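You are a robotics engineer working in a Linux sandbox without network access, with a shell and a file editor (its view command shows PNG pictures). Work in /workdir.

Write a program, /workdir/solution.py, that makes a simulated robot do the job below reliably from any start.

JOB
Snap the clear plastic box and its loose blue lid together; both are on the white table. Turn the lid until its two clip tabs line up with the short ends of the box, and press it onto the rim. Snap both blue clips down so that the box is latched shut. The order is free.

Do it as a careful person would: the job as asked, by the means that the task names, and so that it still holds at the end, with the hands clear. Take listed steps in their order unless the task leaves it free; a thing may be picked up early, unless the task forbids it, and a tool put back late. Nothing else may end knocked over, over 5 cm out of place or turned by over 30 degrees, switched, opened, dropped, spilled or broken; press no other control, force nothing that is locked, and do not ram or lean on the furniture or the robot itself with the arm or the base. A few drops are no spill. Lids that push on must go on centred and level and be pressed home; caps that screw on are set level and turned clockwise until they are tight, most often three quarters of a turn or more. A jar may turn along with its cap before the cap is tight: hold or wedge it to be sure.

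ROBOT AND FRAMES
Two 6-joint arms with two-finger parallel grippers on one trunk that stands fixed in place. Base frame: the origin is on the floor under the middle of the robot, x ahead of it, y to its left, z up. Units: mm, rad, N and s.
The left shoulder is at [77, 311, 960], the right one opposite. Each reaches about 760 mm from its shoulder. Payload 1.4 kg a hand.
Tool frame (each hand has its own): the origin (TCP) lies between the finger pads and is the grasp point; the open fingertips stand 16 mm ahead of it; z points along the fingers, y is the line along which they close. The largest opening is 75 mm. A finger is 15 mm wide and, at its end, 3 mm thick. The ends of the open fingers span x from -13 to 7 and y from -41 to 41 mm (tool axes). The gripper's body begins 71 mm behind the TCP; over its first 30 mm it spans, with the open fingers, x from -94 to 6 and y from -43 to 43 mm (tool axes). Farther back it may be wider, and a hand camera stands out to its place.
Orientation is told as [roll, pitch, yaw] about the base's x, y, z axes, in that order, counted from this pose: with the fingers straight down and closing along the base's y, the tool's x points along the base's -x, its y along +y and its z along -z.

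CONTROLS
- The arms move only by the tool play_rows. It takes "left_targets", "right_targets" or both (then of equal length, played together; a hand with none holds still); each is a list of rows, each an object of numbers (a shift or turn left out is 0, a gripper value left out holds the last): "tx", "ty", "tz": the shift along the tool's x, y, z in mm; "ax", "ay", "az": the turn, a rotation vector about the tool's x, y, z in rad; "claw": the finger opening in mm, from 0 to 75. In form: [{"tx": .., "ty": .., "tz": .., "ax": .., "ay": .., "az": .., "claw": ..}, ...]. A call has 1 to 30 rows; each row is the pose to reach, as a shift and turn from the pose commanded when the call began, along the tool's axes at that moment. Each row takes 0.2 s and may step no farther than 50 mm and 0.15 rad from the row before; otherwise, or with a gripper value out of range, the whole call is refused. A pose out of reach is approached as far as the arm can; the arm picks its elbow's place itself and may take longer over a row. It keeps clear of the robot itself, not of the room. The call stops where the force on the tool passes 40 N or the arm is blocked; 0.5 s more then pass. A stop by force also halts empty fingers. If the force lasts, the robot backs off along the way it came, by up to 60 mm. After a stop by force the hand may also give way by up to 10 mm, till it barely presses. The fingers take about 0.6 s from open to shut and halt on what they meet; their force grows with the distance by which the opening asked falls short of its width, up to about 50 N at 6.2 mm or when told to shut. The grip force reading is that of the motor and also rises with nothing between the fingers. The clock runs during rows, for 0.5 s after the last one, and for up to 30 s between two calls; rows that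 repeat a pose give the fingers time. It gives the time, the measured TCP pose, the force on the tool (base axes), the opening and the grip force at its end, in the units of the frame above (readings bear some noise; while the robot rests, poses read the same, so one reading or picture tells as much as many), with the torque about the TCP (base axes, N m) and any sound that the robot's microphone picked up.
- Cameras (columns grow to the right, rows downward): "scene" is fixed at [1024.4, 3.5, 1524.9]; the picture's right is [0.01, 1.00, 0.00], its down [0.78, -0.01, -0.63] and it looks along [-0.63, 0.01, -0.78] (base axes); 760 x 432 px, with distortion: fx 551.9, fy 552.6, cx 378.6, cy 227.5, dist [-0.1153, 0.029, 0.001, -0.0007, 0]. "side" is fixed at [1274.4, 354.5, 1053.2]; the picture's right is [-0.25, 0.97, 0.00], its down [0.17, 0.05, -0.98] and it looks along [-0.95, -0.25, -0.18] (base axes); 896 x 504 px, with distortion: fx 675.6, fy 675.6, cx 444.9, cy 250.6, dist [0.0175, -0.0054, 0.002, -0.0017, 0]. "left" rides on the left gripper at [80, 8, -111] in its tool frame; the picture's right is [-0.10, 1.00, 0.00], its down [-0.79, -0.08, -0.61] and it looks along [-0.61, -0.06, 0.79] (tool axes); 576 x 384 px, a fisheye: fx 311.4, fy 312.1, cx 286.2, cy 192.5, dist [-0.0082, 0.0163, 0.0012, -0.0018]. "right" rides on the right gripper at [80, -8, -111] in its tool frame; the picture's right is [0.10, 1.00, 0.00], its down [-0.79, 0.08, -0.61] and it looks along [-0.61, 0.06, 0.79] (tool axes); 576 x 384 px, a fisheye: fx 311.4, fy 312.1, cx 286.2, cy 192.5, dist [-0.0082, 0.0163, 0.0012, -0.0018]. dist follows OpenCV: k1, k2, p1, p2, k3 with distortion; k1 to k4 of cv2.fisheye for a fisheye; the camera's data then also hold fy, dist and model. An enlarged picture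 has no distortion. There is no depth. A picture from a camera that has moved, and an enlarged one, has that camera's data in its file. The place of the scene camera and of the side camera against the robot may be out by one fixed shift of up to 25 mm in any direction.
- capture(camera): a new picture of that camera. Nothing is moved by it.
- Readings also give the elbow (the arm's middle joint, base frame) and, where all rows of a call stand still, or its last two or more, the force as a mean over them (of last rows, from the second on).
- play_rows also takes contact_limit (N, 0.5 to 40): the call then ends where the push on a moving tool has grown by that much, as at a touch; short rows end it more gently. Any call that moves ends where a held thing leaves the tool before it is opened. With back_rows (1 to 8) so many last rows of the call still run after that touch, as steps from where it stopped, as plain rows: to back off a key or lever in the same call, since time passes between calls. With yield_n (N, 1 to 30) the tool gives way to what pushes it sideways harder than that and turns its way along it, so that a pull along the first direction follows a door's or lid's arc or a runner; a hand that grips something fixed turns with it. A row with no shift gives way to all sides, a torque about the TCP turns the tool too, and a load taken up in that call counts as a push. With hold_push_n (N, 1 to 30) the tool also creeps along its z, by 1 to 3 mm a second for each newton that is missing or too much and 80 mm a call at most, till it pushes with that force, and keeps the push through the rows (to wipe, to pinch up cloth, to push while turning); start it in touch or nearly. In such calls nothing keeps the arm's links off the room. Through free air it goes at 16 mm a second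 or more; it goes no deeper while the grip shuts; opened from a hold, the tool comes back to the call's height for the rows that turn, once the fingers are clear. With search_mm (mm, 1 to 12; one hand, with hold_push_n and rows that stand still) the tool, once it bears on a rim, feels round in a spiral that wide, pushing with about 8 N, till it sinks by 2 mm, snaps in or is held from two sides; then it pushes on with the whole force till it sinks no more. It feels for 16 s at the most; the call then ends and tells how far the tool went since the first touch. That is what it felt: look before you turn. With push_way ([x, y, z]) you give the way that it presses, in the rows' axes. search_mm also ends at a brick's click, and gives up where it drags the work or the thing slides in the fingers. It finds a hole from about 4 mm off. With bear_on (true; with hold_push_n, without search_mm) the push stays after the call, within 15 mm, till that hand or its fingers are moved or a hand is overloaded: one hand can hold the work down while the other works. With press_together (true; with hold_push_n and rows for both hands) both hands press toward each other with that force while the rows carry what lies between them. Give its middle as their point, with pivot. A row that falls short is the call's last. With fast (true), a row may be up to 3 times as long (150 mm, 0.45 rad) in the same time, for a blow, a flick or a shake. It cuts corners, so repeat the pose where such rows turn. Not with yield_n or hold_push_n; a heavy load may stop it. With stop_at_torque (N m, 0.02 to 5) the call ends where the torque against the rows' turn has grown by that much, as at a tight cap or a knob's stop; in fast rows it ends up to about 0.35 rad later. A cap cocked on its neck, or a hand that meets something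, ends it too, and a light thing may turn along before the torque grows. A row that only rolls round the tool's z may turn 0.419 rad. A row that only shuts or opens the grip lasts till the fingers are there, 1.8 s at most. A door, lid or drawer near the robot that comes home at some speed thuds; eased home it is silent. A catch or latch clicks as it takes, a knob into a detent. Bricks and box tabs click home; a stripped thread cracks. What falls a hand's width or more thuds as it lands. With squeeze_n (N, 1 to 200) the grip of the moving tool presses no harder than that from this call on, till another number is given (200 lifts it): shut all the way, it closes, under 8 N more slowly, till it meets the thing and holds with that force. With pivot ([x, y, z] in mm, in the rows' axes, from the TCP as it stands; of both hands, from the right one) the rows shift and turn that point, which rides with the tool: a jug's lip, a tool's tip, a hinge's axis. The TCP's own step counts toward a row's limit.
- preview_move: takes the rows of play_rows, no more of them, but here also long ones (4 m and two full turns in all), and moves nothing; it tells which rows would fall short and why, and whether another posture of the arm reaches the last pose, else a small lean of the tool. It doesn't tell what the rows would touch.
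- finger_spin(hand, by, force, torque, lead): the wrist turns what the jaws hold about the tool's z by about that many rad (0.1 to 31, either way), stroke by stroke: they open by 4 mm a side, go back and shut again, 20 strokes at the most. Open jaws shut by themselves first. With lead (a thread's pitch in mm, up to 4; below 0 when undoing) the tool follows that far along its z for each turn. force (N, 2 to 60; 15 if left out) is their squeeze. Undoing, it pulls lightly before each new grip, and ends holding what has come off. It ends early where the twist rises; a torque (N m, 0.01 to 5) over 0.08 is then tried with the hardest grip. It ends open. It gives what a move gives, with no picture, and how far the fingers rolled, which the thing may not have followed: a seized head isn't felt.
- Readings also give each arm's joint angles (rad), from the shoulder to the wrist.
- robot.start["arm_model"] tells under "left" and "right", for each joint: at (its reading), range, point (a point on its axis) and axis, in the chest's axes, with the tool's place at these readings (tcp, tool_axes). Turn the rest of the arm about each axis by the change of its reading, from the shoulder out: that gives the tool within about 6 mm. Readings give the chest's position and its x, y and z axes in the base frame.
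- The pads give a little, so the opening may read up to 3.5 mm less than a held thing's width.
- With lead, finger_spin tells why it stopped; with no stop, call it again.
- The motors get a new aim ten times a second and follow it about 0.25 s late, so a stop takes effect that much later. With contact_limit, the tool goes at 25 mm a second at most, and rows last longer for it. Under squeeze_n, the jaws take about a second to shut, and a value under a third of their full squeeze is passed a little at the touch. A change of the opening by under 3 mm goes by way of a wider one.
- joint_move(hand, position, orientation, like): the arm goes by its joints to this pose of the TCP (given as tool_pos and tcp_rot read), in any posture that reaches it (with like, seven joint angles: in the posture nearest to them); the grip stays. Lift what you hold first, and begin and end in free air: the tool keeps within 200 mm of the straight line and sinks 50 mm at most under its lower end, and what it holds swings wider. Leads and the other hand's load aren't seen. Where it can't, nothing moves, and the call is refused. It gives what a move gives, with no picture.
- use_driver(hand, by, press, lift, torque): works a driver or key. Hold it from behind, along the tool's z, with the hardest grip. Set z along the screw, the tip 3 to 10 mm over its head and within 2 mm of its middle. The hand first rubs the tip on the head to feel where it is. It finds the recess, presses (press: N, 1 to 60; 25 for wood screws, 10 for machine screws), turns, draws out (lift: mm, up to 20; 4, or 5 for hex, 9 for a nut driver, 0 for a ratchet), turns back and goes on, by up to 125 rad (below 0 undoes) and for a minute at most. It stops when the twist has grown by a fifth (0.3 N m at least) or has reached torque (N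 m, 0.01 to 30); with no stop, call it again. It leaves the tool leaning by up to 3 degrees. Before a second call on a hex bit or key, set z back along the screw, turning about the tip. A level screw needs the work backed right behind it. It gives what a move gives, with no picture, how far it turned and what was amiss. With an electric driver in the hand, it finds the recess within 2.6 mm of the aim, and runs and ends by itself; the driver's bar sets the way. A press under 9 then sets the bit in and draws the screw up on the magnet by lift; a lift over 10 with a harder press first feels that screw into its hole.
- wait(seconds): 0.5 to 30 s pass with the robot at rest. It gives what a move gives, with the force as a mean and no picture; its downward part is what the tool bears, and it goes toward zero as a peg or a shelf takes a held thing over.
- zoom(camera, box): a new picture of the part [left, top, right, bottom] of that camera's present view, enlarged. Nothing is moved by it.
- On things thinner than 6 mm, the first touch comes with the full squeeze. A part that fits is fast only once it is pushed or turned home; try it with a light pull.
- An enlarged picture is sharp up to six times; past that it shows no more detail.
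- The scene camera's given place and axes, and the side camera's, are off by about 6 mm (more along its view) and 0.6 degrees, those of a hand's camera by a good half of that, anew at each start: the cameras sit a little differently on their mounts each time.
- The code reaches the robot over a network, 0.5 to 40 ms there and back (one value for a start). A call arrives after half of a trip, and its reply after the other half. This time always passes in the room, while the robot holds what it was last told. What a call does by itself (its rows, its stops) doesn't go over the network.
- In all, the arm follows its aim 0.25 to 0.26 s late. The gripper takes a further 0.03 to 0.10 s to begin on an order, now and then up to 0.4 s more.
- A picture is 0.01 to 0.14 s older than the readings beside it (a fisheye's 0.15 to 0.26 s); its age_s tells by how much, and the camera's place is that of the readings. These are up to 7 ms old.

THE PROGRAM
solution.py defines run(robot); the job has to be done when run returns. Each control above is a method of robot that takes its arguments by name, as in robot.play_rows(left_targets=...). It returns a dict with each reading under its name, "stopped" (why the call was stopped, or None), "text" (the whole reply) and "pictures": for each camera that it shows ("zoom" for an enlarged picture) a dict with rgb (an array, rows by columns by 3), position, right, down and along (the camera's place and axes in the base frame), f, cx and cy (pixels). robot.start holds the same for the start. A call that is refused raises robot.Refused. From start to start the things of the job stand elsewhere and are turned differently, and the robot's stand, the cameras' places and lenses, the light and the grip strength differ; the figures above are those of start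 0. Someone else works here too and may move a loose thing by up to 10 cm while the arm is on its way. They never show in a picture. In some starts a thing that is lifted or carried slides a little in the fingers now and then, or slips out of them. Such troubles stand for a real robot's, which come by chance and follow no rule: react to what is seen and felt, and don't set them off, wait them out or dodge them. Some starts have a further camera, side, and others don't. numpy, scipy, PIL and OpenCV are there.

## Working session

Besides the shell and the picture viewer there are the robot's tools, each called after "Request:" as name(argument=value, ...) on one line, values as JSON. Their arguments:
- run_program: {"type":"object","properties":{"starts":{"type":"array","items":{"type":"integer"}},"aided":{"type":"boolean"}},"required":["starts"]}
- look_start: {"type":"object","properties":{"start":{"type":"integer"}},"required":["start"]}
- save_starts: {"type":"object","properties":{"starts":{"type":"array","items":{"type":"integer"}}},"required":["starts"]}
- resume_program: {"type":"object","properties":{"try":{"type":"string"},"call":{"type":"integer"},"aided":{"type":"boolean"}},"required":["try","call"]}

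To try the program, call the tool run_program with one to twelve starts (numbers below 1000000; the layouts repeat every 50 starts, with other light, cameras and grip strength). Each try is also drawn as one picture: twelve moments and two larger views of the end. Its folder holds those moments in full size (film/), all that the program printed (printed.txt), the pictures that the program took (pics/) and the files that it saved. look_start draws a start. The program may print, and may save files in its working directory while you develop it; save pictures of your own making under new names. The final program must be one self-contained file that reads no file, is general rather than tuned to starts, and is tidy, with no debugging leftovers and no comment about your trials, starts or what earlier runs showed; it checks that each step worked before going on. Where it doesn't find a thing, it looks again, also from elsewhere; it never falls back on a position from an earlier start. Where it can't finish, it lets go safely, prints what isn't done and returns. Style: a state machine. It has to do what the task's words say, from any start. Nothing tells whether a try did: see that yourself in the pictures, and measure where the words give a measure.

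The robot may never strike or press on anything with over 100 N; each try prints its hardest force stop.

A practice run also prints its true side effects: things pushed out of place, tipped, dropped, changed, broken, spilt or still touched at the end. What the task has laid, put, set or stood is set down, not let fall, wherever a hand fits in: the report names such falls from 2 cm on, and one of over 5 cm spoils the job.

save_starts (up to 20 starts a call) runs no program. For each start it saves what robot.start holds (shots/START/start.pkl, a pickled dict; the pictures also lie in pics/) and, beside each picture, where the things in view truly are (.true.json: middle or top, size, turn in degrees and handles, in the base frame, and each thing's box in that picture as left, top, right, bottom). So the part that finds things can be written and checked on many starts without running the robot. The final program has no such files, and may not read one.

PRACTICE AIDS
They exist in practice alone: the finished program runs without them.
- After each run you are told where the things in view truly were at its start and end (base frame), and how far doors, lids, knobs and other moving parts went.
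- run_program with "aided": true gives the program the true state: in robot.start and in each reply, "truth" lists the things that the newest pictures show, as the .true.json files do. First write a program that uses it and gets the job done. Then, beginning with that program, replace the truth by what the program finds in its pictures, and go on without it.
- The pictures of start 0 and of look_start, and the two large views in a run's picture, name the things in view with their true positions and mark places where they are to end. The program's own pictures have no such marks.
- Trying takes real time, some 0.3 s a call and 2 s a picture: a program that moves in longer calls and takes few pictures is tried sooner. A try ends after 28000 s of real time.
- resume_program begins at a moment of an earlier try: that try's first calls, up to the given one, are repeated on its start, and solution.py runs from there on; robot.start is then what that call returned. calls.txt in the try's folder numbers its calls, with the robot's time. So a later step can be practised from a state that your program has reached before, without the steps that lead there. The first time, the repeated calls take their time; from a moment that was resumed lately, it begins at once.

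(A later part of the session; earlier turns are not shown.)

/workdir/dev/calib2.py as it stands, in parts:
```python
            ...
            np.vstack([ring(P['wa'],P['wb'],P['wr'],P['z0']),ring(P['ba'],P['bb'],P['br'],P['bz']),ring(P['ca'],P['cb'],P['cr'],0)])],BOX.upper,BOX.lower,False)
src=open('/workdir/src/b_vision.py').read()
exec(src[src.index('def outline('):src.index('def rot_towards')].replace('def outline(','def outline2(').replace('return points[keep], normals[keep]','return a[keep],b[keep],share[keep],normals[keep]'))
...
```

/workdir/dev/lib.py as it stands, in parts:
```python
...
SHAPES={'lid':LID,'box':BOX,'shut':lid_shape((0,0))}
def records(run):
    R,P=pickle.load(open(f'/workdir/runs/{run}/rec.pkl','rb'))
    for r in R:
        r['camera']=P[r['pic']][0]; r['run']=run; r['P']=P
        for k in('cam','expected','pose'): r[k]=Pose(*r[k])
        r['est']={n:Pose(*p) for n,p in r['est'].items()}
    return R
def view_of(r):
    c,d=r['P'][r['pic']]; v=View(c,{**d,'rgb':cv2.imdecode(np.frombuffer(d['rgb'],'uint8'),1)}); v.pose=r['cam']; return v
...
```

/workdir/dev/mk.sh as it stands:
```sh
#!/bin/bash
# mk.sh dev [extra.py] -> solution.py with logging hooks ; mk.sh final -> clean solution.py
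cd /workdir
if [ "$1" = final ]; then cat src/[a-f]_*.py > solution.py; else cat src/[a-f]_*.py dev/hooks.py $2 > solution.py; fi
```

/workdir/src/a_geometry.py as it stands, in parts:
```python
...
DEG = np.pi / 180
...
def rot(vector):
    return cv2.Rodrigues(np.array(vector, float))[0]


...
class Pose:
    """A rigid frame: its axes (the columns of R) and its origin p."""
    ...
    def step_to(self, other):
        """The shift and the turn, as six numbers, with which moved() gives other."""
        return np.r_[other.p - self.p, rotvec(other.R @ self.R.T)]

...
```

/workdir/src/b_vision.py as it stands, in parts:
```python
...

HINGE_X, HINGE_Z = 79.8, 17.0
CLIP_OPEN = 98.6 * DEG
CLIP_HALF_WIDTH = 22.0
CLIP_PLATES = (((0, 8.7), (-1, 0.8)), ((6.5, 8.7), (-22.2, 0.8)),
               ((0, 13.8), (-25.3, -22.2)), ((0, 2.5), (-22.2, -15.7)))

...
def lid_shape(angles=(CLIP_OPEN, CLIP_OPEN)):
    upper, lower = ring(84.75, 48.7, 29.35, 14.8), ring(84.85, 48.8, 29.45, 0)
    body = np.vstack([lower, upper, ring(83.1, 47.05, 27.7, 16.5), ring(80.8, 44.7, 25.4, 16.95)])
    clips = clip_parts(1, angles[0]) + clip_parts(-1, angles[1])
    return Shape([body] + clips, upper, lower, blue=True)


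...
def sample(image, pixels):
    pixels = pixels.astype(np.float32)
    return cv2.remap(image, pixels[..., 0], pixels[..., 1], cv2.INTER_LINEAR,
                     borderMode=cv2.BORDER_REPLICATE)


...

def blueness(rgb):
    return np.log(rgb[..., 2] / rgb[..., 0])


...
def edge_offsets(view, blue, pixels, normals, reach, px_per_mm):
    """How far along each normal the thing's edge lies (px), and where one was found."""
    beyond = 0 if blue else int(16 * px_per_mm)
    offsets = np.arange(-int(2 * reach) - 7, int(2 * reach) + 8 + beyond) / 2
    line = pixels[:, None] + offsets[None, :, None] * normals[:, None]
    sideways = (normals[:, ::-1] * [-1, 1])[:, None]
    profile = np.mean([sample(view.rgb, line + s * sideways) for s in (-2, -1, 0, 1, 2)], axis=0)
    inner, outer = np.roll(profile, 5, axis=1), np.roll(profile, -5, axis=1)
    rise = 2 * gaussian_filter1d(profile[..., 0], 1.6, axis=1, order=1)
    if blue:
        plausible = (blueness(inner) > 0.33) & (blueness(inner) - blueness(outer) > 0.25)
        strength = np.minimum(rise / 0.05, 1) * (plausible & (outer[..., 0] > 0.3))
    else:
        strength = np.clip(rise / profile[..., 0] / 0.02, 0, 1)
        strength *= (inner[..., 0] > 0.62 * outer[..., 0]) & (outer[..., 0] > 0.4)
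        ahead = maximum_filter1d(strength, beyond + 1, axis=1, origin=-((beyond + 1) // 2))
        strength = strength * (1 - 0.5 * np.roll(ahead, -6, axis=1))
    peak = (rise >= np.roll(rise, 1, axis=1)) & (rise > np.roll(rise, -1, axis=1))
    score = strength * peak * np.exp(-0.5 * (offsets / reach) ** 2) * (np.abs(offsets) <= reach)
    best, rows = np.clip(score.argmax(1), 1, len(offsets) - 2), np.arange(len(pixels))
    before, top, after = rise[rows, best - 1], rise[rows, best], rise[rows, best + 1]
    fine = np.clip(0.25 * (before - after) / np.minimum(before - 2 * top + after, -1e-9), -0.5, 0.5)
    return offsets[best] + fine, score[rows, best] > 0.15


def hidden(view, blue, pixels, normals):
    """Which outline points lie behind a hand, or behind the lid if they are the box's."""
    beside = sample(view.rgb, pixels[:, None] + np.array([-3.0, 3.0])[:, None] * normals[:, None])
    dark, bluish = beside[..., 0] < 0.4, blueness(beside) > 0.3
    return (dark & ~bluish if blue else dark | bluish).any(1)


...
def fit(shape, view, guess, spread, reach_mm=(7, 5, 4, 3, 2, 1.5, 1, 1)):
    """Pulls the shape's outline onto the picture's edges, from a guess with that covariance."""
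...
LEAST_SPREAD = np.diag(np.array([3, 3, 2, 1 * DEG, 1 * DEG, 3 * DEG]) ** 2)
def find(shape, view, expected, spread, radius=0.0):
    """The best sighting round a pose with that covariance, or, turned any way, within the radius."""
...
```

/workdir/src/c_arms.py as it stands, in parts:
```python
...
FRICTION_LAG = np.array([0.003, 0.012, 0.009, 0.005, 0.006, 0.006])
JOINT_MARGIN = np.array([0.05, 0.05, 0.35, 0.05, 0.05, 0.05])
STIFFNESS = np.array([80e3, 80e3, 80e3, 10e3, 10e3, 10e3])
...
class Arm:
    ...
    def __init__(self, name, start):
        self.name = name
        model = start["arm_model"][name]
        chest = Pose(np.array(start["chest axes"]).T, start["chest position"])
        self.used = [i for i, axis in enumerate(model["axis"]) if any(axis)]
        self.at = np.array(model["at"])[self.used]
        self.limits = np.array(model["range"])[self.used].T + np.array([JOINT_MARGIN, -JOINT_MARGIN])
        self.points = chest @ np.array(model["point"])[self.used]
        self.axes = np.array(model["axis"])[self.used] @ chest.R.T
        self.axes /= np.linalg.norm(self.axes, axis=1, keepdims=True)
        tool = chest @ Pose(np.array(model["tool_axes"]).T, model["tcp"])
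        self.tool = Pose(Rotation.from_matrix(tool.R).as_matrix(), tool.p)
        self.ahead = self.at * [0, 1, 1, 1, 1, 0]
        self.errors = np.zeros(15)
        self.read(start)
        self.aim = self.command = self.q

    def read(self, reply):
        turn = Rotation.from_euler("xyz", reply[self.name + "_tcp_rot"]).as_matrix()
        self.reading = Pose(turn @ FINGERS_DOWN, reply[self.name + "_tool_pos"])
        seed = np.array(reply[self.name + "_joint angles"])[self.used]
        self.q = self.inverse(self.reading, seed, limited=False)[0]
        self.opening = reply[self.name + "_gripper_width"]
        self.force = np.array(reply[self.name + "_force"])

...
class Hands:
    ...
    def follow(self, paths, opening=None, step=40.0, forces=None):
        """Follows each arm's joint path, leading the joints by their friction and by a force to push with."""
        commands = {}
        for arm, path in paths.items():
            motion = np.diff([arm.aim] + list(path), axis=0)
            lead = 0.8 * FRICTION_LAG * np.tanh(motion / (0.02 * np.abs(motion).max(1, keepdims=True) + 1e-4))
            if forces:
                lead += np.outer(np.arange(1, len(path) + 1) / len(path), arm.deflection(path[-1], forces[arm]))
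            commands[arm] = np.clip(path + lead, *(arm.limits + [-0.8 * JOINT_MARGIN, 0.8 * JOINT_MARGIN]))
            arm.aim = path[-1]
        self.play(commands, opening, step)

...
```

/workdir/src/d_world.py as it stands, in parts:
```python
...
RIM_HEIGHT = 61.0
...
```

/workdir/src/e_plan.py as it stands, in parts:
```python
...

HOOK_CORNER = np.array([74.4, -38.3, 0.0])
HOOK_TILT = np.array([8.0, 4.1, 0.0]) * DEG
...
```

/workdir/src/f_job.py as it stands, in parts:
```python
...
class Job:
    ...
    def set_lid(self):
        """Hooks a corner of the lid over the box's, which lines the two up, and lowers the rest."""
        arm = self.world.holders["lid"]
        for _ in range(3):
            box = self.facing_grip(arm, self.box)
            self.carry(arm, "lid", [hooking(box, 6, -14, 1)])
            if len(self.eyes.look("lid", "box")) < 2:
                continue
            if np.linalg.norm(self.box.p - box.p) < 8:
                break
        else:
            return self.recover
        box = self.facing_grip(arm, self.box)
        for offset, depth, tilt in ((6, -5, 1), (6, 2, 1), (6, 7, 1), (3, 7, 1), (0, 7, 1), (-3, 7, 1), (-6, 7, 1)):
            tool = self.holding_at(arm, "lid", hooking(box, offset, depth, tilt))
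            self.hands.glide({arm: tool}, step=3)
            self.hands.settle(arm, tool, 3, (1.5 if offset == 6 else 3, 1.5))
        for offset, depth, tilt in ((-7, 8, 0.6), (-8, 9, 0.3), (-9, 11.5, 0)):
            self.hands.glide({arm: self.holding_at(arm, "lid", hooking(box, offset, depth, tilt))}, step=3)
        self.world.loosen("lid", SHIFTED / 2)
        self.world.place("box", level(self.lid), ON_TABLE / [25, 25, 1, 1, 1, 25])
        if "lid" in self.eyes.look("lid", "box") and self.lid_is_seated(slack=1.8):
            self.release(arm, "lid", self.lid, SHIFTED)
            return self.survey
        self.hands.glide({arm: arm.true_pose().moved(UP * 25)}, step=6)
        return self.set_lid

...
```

View /tmp/a.png

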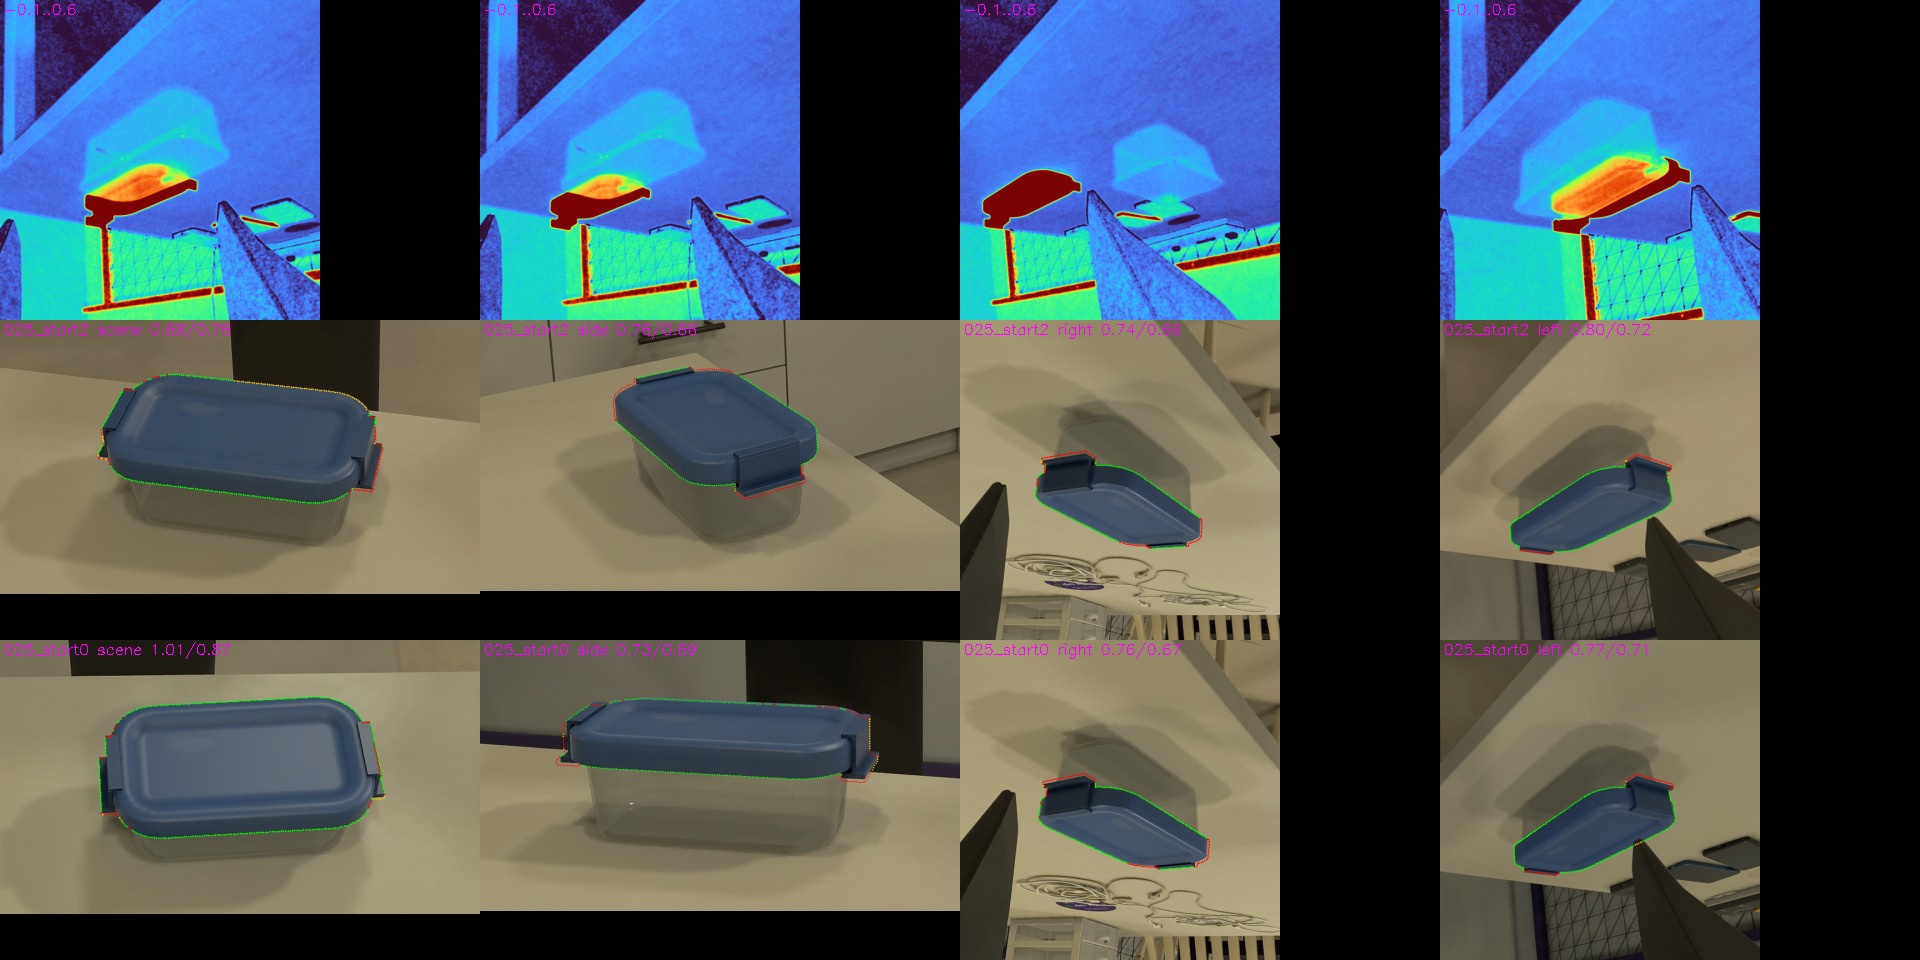

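```bash
cd /workdir; cat > /tmp/t.py <<'E'
exec(open('/workdir/dev/lib.py').read())
R=records('025_start2')+records('025_start0')+records('025_start3')
S=[(view_of(r),r) for r in R if r['shape']=='shut']
P0=CLIP_PLATES; H0=(HINGE_X,HINGE_Z)
for dx,dz in [(0,0),(0.2,1),(0.4,0.8),(0.6,1),(0.2,1.3),(0.6,0.6),(0.8,0.8),(0.5,1.3),(0,0.8)]:
    c,s=np.cos(CLIP_OPEN),np.sin(CLIP_OPEN); a,b=dx*c+dz*s,-dx*s+dz*c
    HINGE_X,HINGE_Z=H0[0]+dx,H0[1]+dz
    CLIP_PLATES=tuple((tuple(round(o-a,1) for o in O),tuple(round(u-b,1) for u in U)) for O,U in P0)
    sh=lid_shape((0,0))
    p=[fit(sh,v,r['pose'],r['spread']+LEAST_SPREAD).purity for v,r in S]
    print(dx,dz,np.mean(p).round(3),np.min(p).round(2),[tuple(map(float,x+y)) for x,y in CLIP_PLATES])
E
python3 /tmp/t.py; grep -v '^  plan' runs/025_start2/log.txt | cut -c1-230 | head -50
```

```text
0 0 0.72 0.65 [(0.0, 8.7, -1.0, 0.8), (6.5, 8.7, -22.2, 0.8), (0.0, 13.8, -25.3, -22.2), (0.0, 2.5, -22.2, -15.7)]
0.2 1 0.949 0.78 [(-1.0, 7.7, -0.7, 1.1), (5.5, 7.7, -21.9, 1.1), (-1.0, 12.8, -25.0, -21.9), (-1.0, 1.5, -21.9, -15.4)]
0.4 0.8 0.95 0.79 [(-0.7, 8.0, -0.5, 1.3), (5.8, 8.0, -21.7, 1.3), (-0.7, 13.1, -24.8, -21.7), (-0.7, 1.8, -21.7, -15.2)]
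0.6 1 0.965 0.94 [(-0.9, 7.8, -0.3, 1.5), (5.6, 7.8, -21.5, 1.5), (-0.9, 12.9, -24.6, -21.5), (-0.9, 1.6, -21.5, -15.0)]
0.2 1.3 0.933 0.88 [(-1.3, 7.4, -0.6, 1.2), (5.2, 7.4, -21.8, 1.2), (-1.3, 12.5, -24.9, -21.8), (-1.3, 1.2, -21.8, -15.3)]
0.6 0.6 0.901 0.79 [(-0.5, 8.2, -0.3, 1.5), (6.0, 8.2, -21.5, 1.5), (-0.5, 13.3, -24.6, -21.5), (-0.5, 2.0, -21.5, -15.0)]
0.8 0.8 0.941 0.89 [(-0.7, 8.0, -0.1, 1.7), (5.8, 8.0, -21.3, 1.7), (-0.7, 13.1, -24.4, -21.3), (-0.7, 1.8, -21.3, -14.8)]
0.5 1.3 0.921 0.89 [(-1.2, 7.5, -0.3, 1.5), (5.3, 7.5, -21.5, 1.5), (-1.2, 12.6, -24.6, -21.5), (-1.2, 1.3, -21.5, -15.0)]
0 0.8 0.807 0.7 [(-0.8, 7.9, -0.9, 0.9), (5.7, 7.9, -22.1, 0.9), (-0.8, 13.0, -25.2, -22.1), (-0.8, 1.7, -22.1, -15.6)]
  look [1.3, 5] ['box', 'lid'] 13.2s l*:sc 1.02/0.98 [0] l:si 1.10/1.00 [1] l:ri 0.95/0.90 [2] l:le 0.47/0.42 b*:sc 0.73/0.96 [1] b:si 0.98/0.95 [1] b:ri 0.52/0.86 [2] b:le 0.46/0.50
     est lid [565.5 -62.7 749.9] y-89.8 t0.0 | box [452.2  83.5 750.1] y-92.5 t0.0
     TRUE l 98.6 | lid [570.0, -50.0] y-90.0 t0 [750.0, 767.0] | lidded [457.0, 96.0] y-92.0 t0 [750.0, 811.0] | r 98.6
SURVEY [17.1, 7]
  look [18.1, 12] ['box', 'lid'] 6.7s l:sc 1.06/0.98 [1] l:si 1.05/0.98 [1] l:ri 1.01/0.98 [1] l:le 0.65/0.58 b:sc 0.79/1.00 [1] b:si 0.99/0.97 [2] b:ri 0.98/0.97 [1] b:le 0.68/0.69
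     est lid [564.2 -60.9 749.9] y-89.9 t0.0 | box [451.1  85.2 750.1] y-92.5 t0.0
     TRUE l 98.6 | lid [570.0, -50.0] y-90.0 t0 [750.0, 767.0] | lidded [457.0, 96.0] y-92.0 t0 [750.0, 811.0] | r 98.6
MOVE_LID [18.1, 12]
  look [38.4, 20] ['lid'] 3.5s l:sc 1.05/0.98 [1] l:si 1.06/0.98 [1] l:ri 0.58/1.00 [3] l:le 0.61/0.58
     est lid [564.5 -60.  749.9] y-89.9 t0.0 | box [451.1  86.  750.1] y-92.4 t0.0
     TRUE l 98.6 | lid [570.0, -50.0] y-90.0 t0 [750.0, 767.0] | lidded [457.0, 96.0] y-92.0 t0 [750.0, 811.0] | r 98.6
  grip right 0.0 -> 10.7 tip [521.3 -60.6 761.7] F [-3.2 -1.2  2.2]
  grip right 26.0 -> 25.5 tip [ 530.  -106.8  762.1] F [ 0.4  0.4 -0.5]
SURVEY [68.5, 36]
  look [69.5, 41] ['box', 'lid'] 7.8s l:sc 1.04/0.99 [0] l:si 1.06/0.98 [0] l:ri 1.02/0.99 [1] l:le 0.76/0.68 b:sc 0.79/1.00 [0] b:si 0.99/0.97 [1] b:ri 0.97/0.95 [2] b:le 0.78/0.99 [4]
     est lid [ 568.6 -103.   749.9] y-90.7 t0.0 | box [455.2  89.  750.2] y-92.6 t0.1
     TRUE l 98.3 | lid [570.0, -96.0] y-91.0 t0 [750.0, 767.0] | lidded [457.0, 96.0] y-92.0 t0 [750.0, 811.0] | r 98.5
MOVE_BOX [69.5, 41]
  look [88.9, 49] ['box'] 2.1s b:sc 0.79/1.00 [1] b:si 0.99/0.98 [1] b:ri 1.00/0.99 [4] b:le 0.64/0.97 [1]
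     est lid [ 568.2 -103.4  749.9] y-90.8 t0.0 | box [455.   88.8 750.1] y-92.6 t0.0
     TRUE l 98.3 | lid [570.0, -96.0] y-91.0 t0 [750.0, 767.0] | lidded [457.0, 96.0] y-92.0 t0 [750.0, 811.0] | r 98.5
  grip left 0.0 -> 6.8 tip [412.1  92.  789. ] F [0.  0.  1.4]
  grip left 30.0 -> 29.7 tip [410.2  26.7 789.8] F [ 0.9 -0.3  0.7]
SURVEY [115.6, 62]
  look [116.6, 67] ['box', 'lid'] 3.9s l:sc 1.05/0.99 [0] l:si 1.05/0.97 [1] l:ri 1.00/0.98 [1] l:le 0.63/0.58 b:sc 0.84/1.00 [1] b:si 1.00/0.99 [1] b:ri 1.01/0.99 [1] b:le 0.72/0.98 [1]
     est lid [ 568.8 -103.3  749.9] y-90.8 t0.0 | box [450.8  25.7 750.1] y-90.0 t0.0
     TRUE l 98.3 | lid [570.0, -96.0] y-91.0 t0 [750.0, 767.0] | lidded [452.0, 33.0] y-90.0 t0 [750.0, 811.0] | r 98.5
PICK_LID [116.6, 67]
  look [133.1, 75] ['lid'] 2.1s l:sc 1.04/0.98 [0] l:si 1.05/0.98 [1] l:ri 0.58/0.99 [1] l:le 0.60/0.57
     est lid [ 568.8 -103.3  749.9] y-90.8 t0.0 | box [450.8  25.8 750.1] y-90.0 t0.0
     TRUE l 98.3 | lid [570.0, -96.0] y-91.0 t0 [750.0, 767.0] | lidded [452.0, 33.0] y-90.0 t0 [750.0, 811.0] | r 98.5
  grip right 0.0 -> 11.1 tip [ 524.9 -102.7  761.7] F [-4.8 -2.1  2.3]
  look [142.1, 85] ['box', 'lid'] 3.9s l:sc 0.76/0.98 [1] l:si 0.58/0.65 l:ri 0.53/0.92 [1] l:le 0.52/0.57 b:sc 0.73/0.97 [1] b:si 1.00/0.99 [1] b:ri 0.49/1.00 [3] b:le 0.71/0.97 [0]
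     est lid [ 564.4 -103.6  759.3] y-90.9 t0.4 | box [450.8  25.8 750.1] y-90.0 t0.0
     TRUE l 98.3 | lid [566.0, -96.0] y-91.0 t1 [758.0, 777.0] | lidded [452.0, 33.0] y-90.0 t0 [750.0, 811.0] | r 98.3
SET_LID [152.4, 87]
  look [158.6, 93] ['box', 'lid'] 4.0s l:sc 0.76/0.94 [3] l:si 1.03/0.98 [3] l:ri 0.55/0.96 [2] l:le 0.74/0.87 [1] b:sc 0.57/0.99 [1] b:si 0.75/1.00 [2] b:ri 0.10/1.00 b:le 0.70/1.00 [2]
     est lid [442.6  15.9 828.4] y-89.7 t7.6 | box [450.7  25.8 750.1] y-90.0 t0.1
     TRUE l 98.2 | lid [443.0, 23.0] y-90.0 t8 [818.0, 856.0] | lidded [452.0, 33.0] y-90.0 t0 [750.0, 811.0] | r 98.2
  look [184.0, 117] ['box', 'lid'] 4.4s l:sc 0.80/0.96 [0] l:si 0.98/0.97 [0] l:ri 0.55/0.95 [1] l:le 0.93/1.00 [1] b:sc 0.45/0.96 [0] b:si 0.54/0.97 [2] b:ri 0.11/0.44 b:le 0.53/0.97 [1]
     est lid [459.2  32.9 808.1] y-89.8 t1.1 | box [459.1  32.3 749.9] y-90.0 t0.1
     TRUE l 98.0 | lid [460.0, 41.0] y-90.0 t1 [807.0, 827.0] | lidded [460.0, 40.0] y-90.0 t0 [750.0, 811.0] | r 98.0
SET_LID [190.2, 118]
  look [194.9, 124] ['box', 'lid'] 3.8s l:sc 0.77/0.96 [3] l:si 1.04/0.98 [2] l:ri 0.54/0.94 [1] l:le 0.76/0.87 [1] b:sc 0.57/0.97 [3] b:si 0.75/1.00 [2] b:ri 0.08/1.00 b:le 0.70/0.99 [1]
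     est lid [451.7  22.8 829.6] y-89.8 t7.8 | box [459.   32.3 749.9] y-89.9 t0.1
     TRUE l 97.9 | lid [452.0, 30.0] y-90.0 t8 [819.0, 858.0] | lidded [460.0, 41.0] y-90.0 t0 [750.0, 811.0] | r 97.9
  look [219.1, 146] ['box', 'lid'] 4.3s l:sc 0.81/0.96 [1] l:si 0.97/0.97 [0] l:ri 0.54/0.93 [2] l:le 0.89/1.00 [1] b:sc 0.44/0.93 [5] b:si 0.38/0.69 b:ri 0.11/0.44 b:le 0.53/0.98 [7]
     est lid [467.7  38.5 808.1] y-90.0 t1.5 | box [467.   38.7 750.3] y-89.4 t0.2
     TRUE l 97.7 | lid [468.0, 47.0] y-90.0 t1 [806.0, 828.0] | lidded [468.0, 47.0] y-89.0 t1 [749.0, 814.0] | r 97.7
SET_LID [225.3, 147]
```

```bash
cd /workdir; python3 - <<'E'
import re
def sub(f,a,b,n=1):
    s=open(f).read(); assert a in s,(f,a); open(f,'w').write(s.replace(a,b,n))
v='src/b_vision.py'
sub(v,'HINGE_X, HINGE_Z = 79.8, 17.0','HINGE_X, HINGE_Z = 80.4, 18.0')
sub(v,'''CLIP_PLATES = (((0, 8.7), (-1, 0.8)), ((6.5, 8.7), (-22.2, 0.8)),
               ((0, 13.8), (-25.3, -22.2)), ((0, 2.5), (-22.2, -15.7)))''','''CLIP_PLATES = (((-0.9, 7.8), (-0.3, 1.5)), ((5.6, 7.8), (-21.5, 1.5)),
               ((-0.9, 12.9), (-24.6, -21.5)), ((-0.9, 1.6), (-21.5, -15.0)))''')
sub(v,'''        strength *= (inner[..., 0] > 0.62 * outer[..., 0]) & (outer[..., 0] > 0.4)
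''','''        strength *= (inner[..., 0] > 0.62 * outer[..., 0]) & (outer[..., 0] > 0.4)
        strength *= np.maximum(blueness(inner), blueness(outer)) < FAINT_BLUE
''')
sub(v,'''    """Which outline points lie behind a hand, or behind the lid if they are the box's."""
    beside = sample(view.rgb, pixels[:, None] + np.array([-3.0, 3.0])[:, None] * normals[:, None])
    dark, bluish = beside[..., 0] < 0.4, blueness(beside) > 0.3
    return (dark & ~bluish if blue else dark | bluish).any(1)''','''    """Which outline points lie behind a hand or overlap the other thing."""
    beside = sample(view.rgb, pixels[:, None] + np.array([-3.0, 3.0])[:, None] * normals[:, None])
    dark, tint = beside[..., 0] < 0.4, blueness(beside)
    if not blue:
        return (dark | (tint > FAINT_BLUE)).any(1)
    veiled = (tint[:, 0] > FAINT_BLUE) & (tint[:, 0] < 0.55) & (tint[:, 1] > 0.04)
    return (dark & (tint < 0.3)).any(1) | veiled''')
sub(v,'''def blueness(rgb):''','''FAINT_BLUE = 0.19


def blueness(rgb):''')
sub('src/c_arms.py','JOINT_MARGIN = np.array([0.05, 0.05, 0.35, 0.05, 0.05, 0.05])','JOINT_MARGIN = np.array([0.05, 0.05, 0.65, 0.05, 0.3, 0.05])')
sub('src/c_arms.py','*(arm.limits + [-0.8 * JOINT_MARGIN, 0.8 * JOINT_MARGIN]))','*(arm.limits + [[-0.04], [0.04]]))')
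sub('src/c_arms.py','''self.limits = np.array(model["range"])[self.used].T + np.array([JOINT_MARGIN, -JOINT_MARGIN])''','''self.limits = np.array(model["range"])[self.used].T + JOINT_MARGINS''')
sub('src/c_arms.py','JOINT_MARGIN = np.array([0.05, 0.05, 0.65, 0.05, 0.3, 0.05])','''# A nearly straight elbow or wrist makes the joints' friction read as a large force.
JOINT_MARGINS = np.array([[0.05, 0.05, 0.65, 0.05, 0.3, 0.05], [-0.05, -0.05, -0.2, -0.05, -0.3, -0.05]])''')
e='src/e_plan.py'
s=open(e).read(); s=s[:s.index('HOOK_CORNER =')]+'''SKIRT_EDGE = np.array([0.0, -46.4, 0.0])


def hooking(box, offset, depth, tilt):
    """The lid tilted over the box, its lower long edge that far outside the rim and that deep past it."""
    R = rot([tilt * DEG, 0, 0])
    return box @ Pose(R, [0, -45.25 - offset, RIM_HEIGHT - depth] - R @ SKIRT_EDGE)


'''
open(e,'w').write(s)
j='src/f_job.py'
sub(j,'hooking(box, 6, -14, 1)','hooking(box, 10, -12, 20)')
sub(j,'((6, -5, 1), (6, 2, 1), (6, 7, 1), (3, 7, 1), (0, 7, 1), (-3, 7, 1), (-6, 7, 1))','((10, -4, 20), (10, 7, 20), (2, 7, 20), (-6, 7, 20))')
sub(j,'(1.5 if offset == 6 else 3, 1.5)','(1.5 if offset > 0 else 3, 1.5)')
sub(j,'((-7, 8, 0.6), (-8, 9, 0.3), (-9, 11.5, 0))','((-8, 8, 10), (-10, 9, 4), (-11, 11.5, 0))')
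E
cat > /tmp/t.py <<'E'
exec(open('/workdir/dev/lib.py').read())
R=records('025_start2')+records('025_start0')
for r in R:
    if r['camera']=='left' and r['now'][1]<70 or r['purity']<0.7 and r['support']>0.3:
        g=find(SHAPES[r['shape']],view_of(r),r['expected'],r['spread'],r['radius'])
        print(r['run'],r['now'][1],r['shape'],r['camera'],f"{r['support']:.2f}/{r['purity']:.2f} -> {g.support:.2f}/{g.purity:.2f}",r['pose'].step_to(g.pose)[:3],r['expected'].step_to(g.pose)[:3])
E
python3 /tmp/t.py
```

```text
025_start2 5 lid left 0.47/0.42 -> 0.47/0.48 [ 0.04 -0.1  -0.05] [-60.21   7.61  -5.58]
025_start2 5 box left 0.46/0.50 -> 0.42/0.54 [-13.11  15.1   22.17] [-33.33  -5.21 -11.41]
025_start2 12 lid left 0.65/0.58 -> 0.65/0.91 [-0.   -0.01 -0.  ] [ -7.5   -2.58 -20.04]
025_start2 12 box left 0.68/0.69 -> 0.45/0.60 [-4.61  2.26  3.62] [  7.69  -4.03 -23.13]
025_start2 20 lid left 0.61/0.58 -> 0.61/0.95 [ 0.06 -0.07 -0.04] [ -8.7   -2.01 -18.78]
025_start2 41 lid left 0.76/0.68 -> 0.76/0.95 [ 0.   -0.01 -0.  ] [-12.59  -3.37 -21.97]
025_start2 41 box left 0.78/0.99 -> 0.78/0.99 [ 0. -0.  0.] [ -2.89   7.51 -11.39]
025_start2 49 box left 0.64/0.97 -> 0.64/0.97 [0. 0. 0.] [ 1.62 -3.17  3.  ]
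025_start2 67 lid left 0.63/0.58 -> 0.63/0.94 [-0.02  0.02  0.01] [ 2.08 -0.78 -1.81]
025_start2 67 box left 0.72/0.98 -> 0.72/0.99 [-0.  0.  0.] [-0.25  1.52 -0.54]
025_start2 75 lid left 0.60/0.57 -> 0.60/0.97 [-0.03  0.03  0.01] [ 1.84 -2.23 -0.03]
025_start2 85 lid side 0.58/0.65 -> 0.58/0.65 [0.01 0.04 0.01] [-0.92 -1.52 -1.08]
025_start2 85 lid left 0.52/0.57 -> 0.52/0.97 [-0.09  0.11  0.05] [ 1.   -2.53 -0.78]
025_start2 146 box side 0.38/0.69 -> 0.36/0.66 [0.94 2.18 1.18] [-1.02 -3.3  -1.12]
025_start2 236 lid right 0.66/0.62 -> 0.66/0.62 [ 0.02  0.04 -0.02] [-4.85 -5.35 -5.91]
025_start2 252 lid right 0.63/0.58 -> 0.63/0.59 [-0.08 -0.15  0.05] [-6.85 -7.3  -4.47]
025_start2 287 shut side 0.76/0.66 -> 1.13/0.99 [-1.04 -0.73 -1.08] [0.16 0.3  0.15]
025_start2 287 shut right 0.74/0.66 -> 1.09/0.96 [ 2.55  2.02 -1.58] [ 0.25 -1.71 -3.27]
025_start2 287 box side 0.35/0.70 -> 0.35/0.70 [-0.   -0.   -0.01] [ 1.74 -1.74  0.19]
025_start0 5 lid left 1.06/0.99 -> 1.06/1.00 [ 0.02 -0.02 -0.02] [ -4.3  -25.48  -4.34]
025_start0 5 box left 0.38/0.96 -> 0.38/0.96 [0. 0. 0.] [ 4.66 -2.86 -0.56]
025_start0 12 lid left 1.08/0.98 -> 1.08/0.98 [ 0.01 -0.01 -0.01] [ -0.61 -10.51   3.51]
025_start0 12 box left 0.90/1.00 -> 0.90/1.00 [0. 0. 0.] [-3.16  2.07  0.96]
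025_start0 20 box left 0.99/1.00 -> 0.99/1.00 [0. 0. 0.] [3.76 6.55 7.05]
025_start0 41 lid left 0.64/0.59 -> 0.64/0.80 [-0.14  0.14  0.07] [ 0.36 -0.02 -1.84]
025_start0 41 box left 0.70/0.79 -> 0.67/0.98 [-1.59  3.95  2.72] [-0.37  0.63 -1.39]
025_start0 49 lid left 0.63/0.60 -> 0.63/0.84 [-0.03  0.03  0.01] [0.8  2.22 3.83]
025_start0 59 lid side 0.71/0.68 -> 0.71/0.68 [-0.02 -0.01 -0.01] [-0.62 -0.19 -0.37]
025_start0 59 lid left 0.44/0.49 -> 0.44/0.84 [-0.06  0.05  0.02] [0.37 1.72 2.73]
025_start0 59 box left 0.70/0.78 -> 0.67/0.97 [-1.5   3.53  2.48] [-0.22  2.1   1.63]
025_start0 67 lid left 0.79/0.87 -> 0.79/0.88 [-0.   -0.01 -0.01] [-1.84 -0.07  0.52]
025_start0 67 box left 0.63/0.88 -> 0.63/0.88 [ 0.01 -0.02 -0.01] [-0.5   2.65  1.24]
025_start0 103 box side 0.51/0.67 -> 0.48/0.65 [-0.15 -0.07 -0.02] [ 0.57 -0.78  0.1 ]
025_start0 136 box side 0.48/0.67 -> 0.53/0.66 [-1.69  0.05 -1.66] [-1.46 -0.97 -1.52]
025_start0 201 box scene 0.46/0.64 -> 0.29/0.82 [ 6.33 -8.36  4.94] [ 1.11 -0.91  1.37]
025_start0 218 box scene 0.45/0.61 -> 0.27/0.77 [ 3.94 -5.21  3.04] [ 1.06 -1.24  1.54]
025_start0 251 shut side 0.73/0.69 -> 0.90/0.94 [-4.71 -0.51 -1.42] [-2.47 -1.3  -0.83]
025_start0 251 shut right 0.76/0.67 -> 1.10/0.97 [ 2.69  2.02 -1.56] [-0.59 -1.79 -1.32]
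025_start0 251 box scene 0.39/0.65 -> 0.27/0.69 [5.73 7.45 4.04] [2.57 8.58 0.9 ]
```

```bash
cd /workdir; dev/mk.sh dev
```

```text
(no output)
```

Request:
run_program(starts=[2,0,11,5], aided=true)

```text
start 2: the program ran to its end; ended at 242 s after 146 calls; force stops 0; side effects: none; picture: runs/026_start2/film.png
truly, at the start (base frame, mm): lidded box middle [457.0, 96.0, 780.0], turned -92.0 degrees; right lid clip middle [570.0, -144.0, 775.0], turned to 98.6 degrees (shut 0.0, open 100.0); left lid clip middle [570.0, 43.0, 775.0], turned to 98.6 degrees (shut 0.0, open 100.0); lid middle [570.0, -50.0, 758.0], turned -90.0 degrees
truly, at the end (base frame, mm): lidded box middle [463.0, 33.0, 780.0], turned -90.0 degrees; right lid clip middle [462.0, -52.0, 804.0], turned to -0.0 degrees (shut 0.0, open 100.0); left lid clip middle [462.0, 119.0, 804.0], turned to -0.0 degrees (shut 0.0, open 100.0); lid middle [462.0, 33.0, 809.0], turned -90.0 degrees
truly, parts that move: right lid clip turns from 0 (shut) to 100 (open) degrees: 98.6 at the start, -0 to 98.6 on the way, -0 at the end; left lid clip turns from 0 (shut) to 100 (open) degrees: 98.6 at the start, -0 to 98.6 on the way, -0 at the end
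Done: the lid is on the box and both clips are shut.
{'begin': 1, 'survey': 5, 'move_box': 1, 'pick_lid': 1, 'set_lid': 1, 'press_lid': 1, 'snap_clips': 1, 'finish': 1}

start 0: the program ran to its end; ended at 175 s after 89 calls; force stops 0; side effects: none; picture: runs/026_start0/film.png
truly, at the start (base frame, mm): lidded box middle [637.0, 162.0, 780.0], turned 178.0 degrees; right lid clip middle [570.0, -144.0, 775.0], turned to 98.6 degrees (shut 0.0, open 100.0); left lid clip middle [570.0, 43.0, 775.0], turned to 98.6 degrees (shut 0.0, open 100.0); lid middle [570.0, -50.0, 758.0], turned -90.0 degrees
truly, at the end (base frame, mm): lidded box middle [702.0, 176.0, 780.0], turned 178.0 degrees; right lid clip middle [570.0, -144.0, 775.0], turned to 98.6 degrees (shut 0.0, open 100.0); left lid clip middle [570.0, 43.0, 775.0], turned to 98.6 degrees (shut 0.0, open 100.0); lid middle [570.0, -50.0, 758.0], turned -90.0 degrees
truly, parts that move: right lid clip turns from 0 (shut) to 100 (open) degrees: 98.6 at the start, 98.6 to 98.6 on the way, 98.6 at the end; left lid clip turns from 0 (shut) to 100 (open) degrees: 98.6 at the start, 98.6 to 98.6 on the way, 98.6 at the end
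move_box was cut short: stopped in row 8 (left hand): the held thing left the tool; the commanded pose is now the measured one
Not done: the lid isn't on the box, and the clips aren't shut.
{'begin': 1, 'survey': 7, 'move_box': 7, 'recover': 1, 'give_up': 1}

start 11: the program ran to its end; ended at 384 s after 224 calls; force stops 0; side effects: none; picture: runs/026_start11/film.png
truly, at the start (base frame, mm): lidded box middle [431.0, 227.0, 780.0], turned 19.0 degrees; right lid clip middle [470.0, -144.0, 775.0], turned to 98.6 degrees (shut 0.0, open 100.0); left lid clip middle [470.0, 44.0, 775.0], turned to 98.6 degrees (shut 0.0, open 100.0); lid middle [470.0, -50.0, 758.0], turned -90.0 degrees
truly, at the end (base frame, mm): lidded box middle [454.0, 46.0, 780.0], turned 94.0 degrees; right lid clip middle [460.0, -39.0, 804.0], turned to -0.0 degrees (shut 0.0, open 100.0); left lid clip middle [448.0, 130.0, 804.0], turned to -0.0 degrees (shut 0.0, open 100.0); lid middle [454.0, 45.0, 809.0], turned -86.0 degrees
truly, parts that move: right lid clip turns from 0 (shut) to 100 (open) degrees: 98.6 at the start, -0 to 98.6 on the way, -0 at the end; left lid clip turns from 0 (shut) to 100 (open) degrees: 98.6 at the start, -0 to 98.6 on the way, -0 at the end
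move_lid was cut short: stopped in row 10 (right hand): the held thing left the tool; the commanded pose is now the measured one
move_lid was cut short: stopped in row 6 (right hand): the held thing left the tool; the commanded pose is now the measured one
Done: the lid is on the box and both clips are shut.
{'begin': 1, 'survey': 8, 'move_lid': 3, 'recover': 2, 'move_box': 1, 'pick_lid': 1, 'set_lid': 1, 'press_lid': 1, 'snap_clips': 1, 'finish': 1}

start 5: the program ran to its end; ended at 295 s after 171 calls; force stops 0; side effects: none; picture: runs/026_start5/film.png
truly, at the start (base frame, mm): lidded box middle [447.0, 258.0, 780.0], turned -131.0 degrees; right lid clip middle [470.0, -144.0, 775.0], turned to 98.6 degrees (shut 0.0, open 100.0); left lid clip middle [470.0, 43.0, 775.0], turned to 98.6 degrees (shut 0.0, open 100.0); lid middle [470.0, -50.0, 758.0], turned -90.0 degrees
truly, at the end (base frame, mm): lidded box middle [462.0, 37.0, 780.0], turned -91.0 degrees; right lid clip middle [461.0, -48.0, 804.0], turned to -0.0 degrees (shut 0.0, open 100.0); left lid clip middle [465.0, 122.0, 804.0], turned to -0.0 degrees (shut 0.0, open 100.0); lid middle [463.0, 37.0, 809.0], turned -91.0 degrees
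truly, parts that move: right lid clip turns from 0 (shut) to 100 (open) degrees: 98.6 at the start, -0 to 98.6 on the way, -0 at the end; left lid clip turns from 0 (shut) to 100 (open) degrees: 98.6 at the start, -0 to 98.6 on the way, -0 at the end
Done: the lid is on the box and both clips are shut.
{'begin': 1, 'survey': 6, 'move_lid': 1, 'move_box': 1, 'pick_lid': 1, 'set_lid': 1, 'press_lid': 1, 'snap_clips': 1, 'finish': 1}
```

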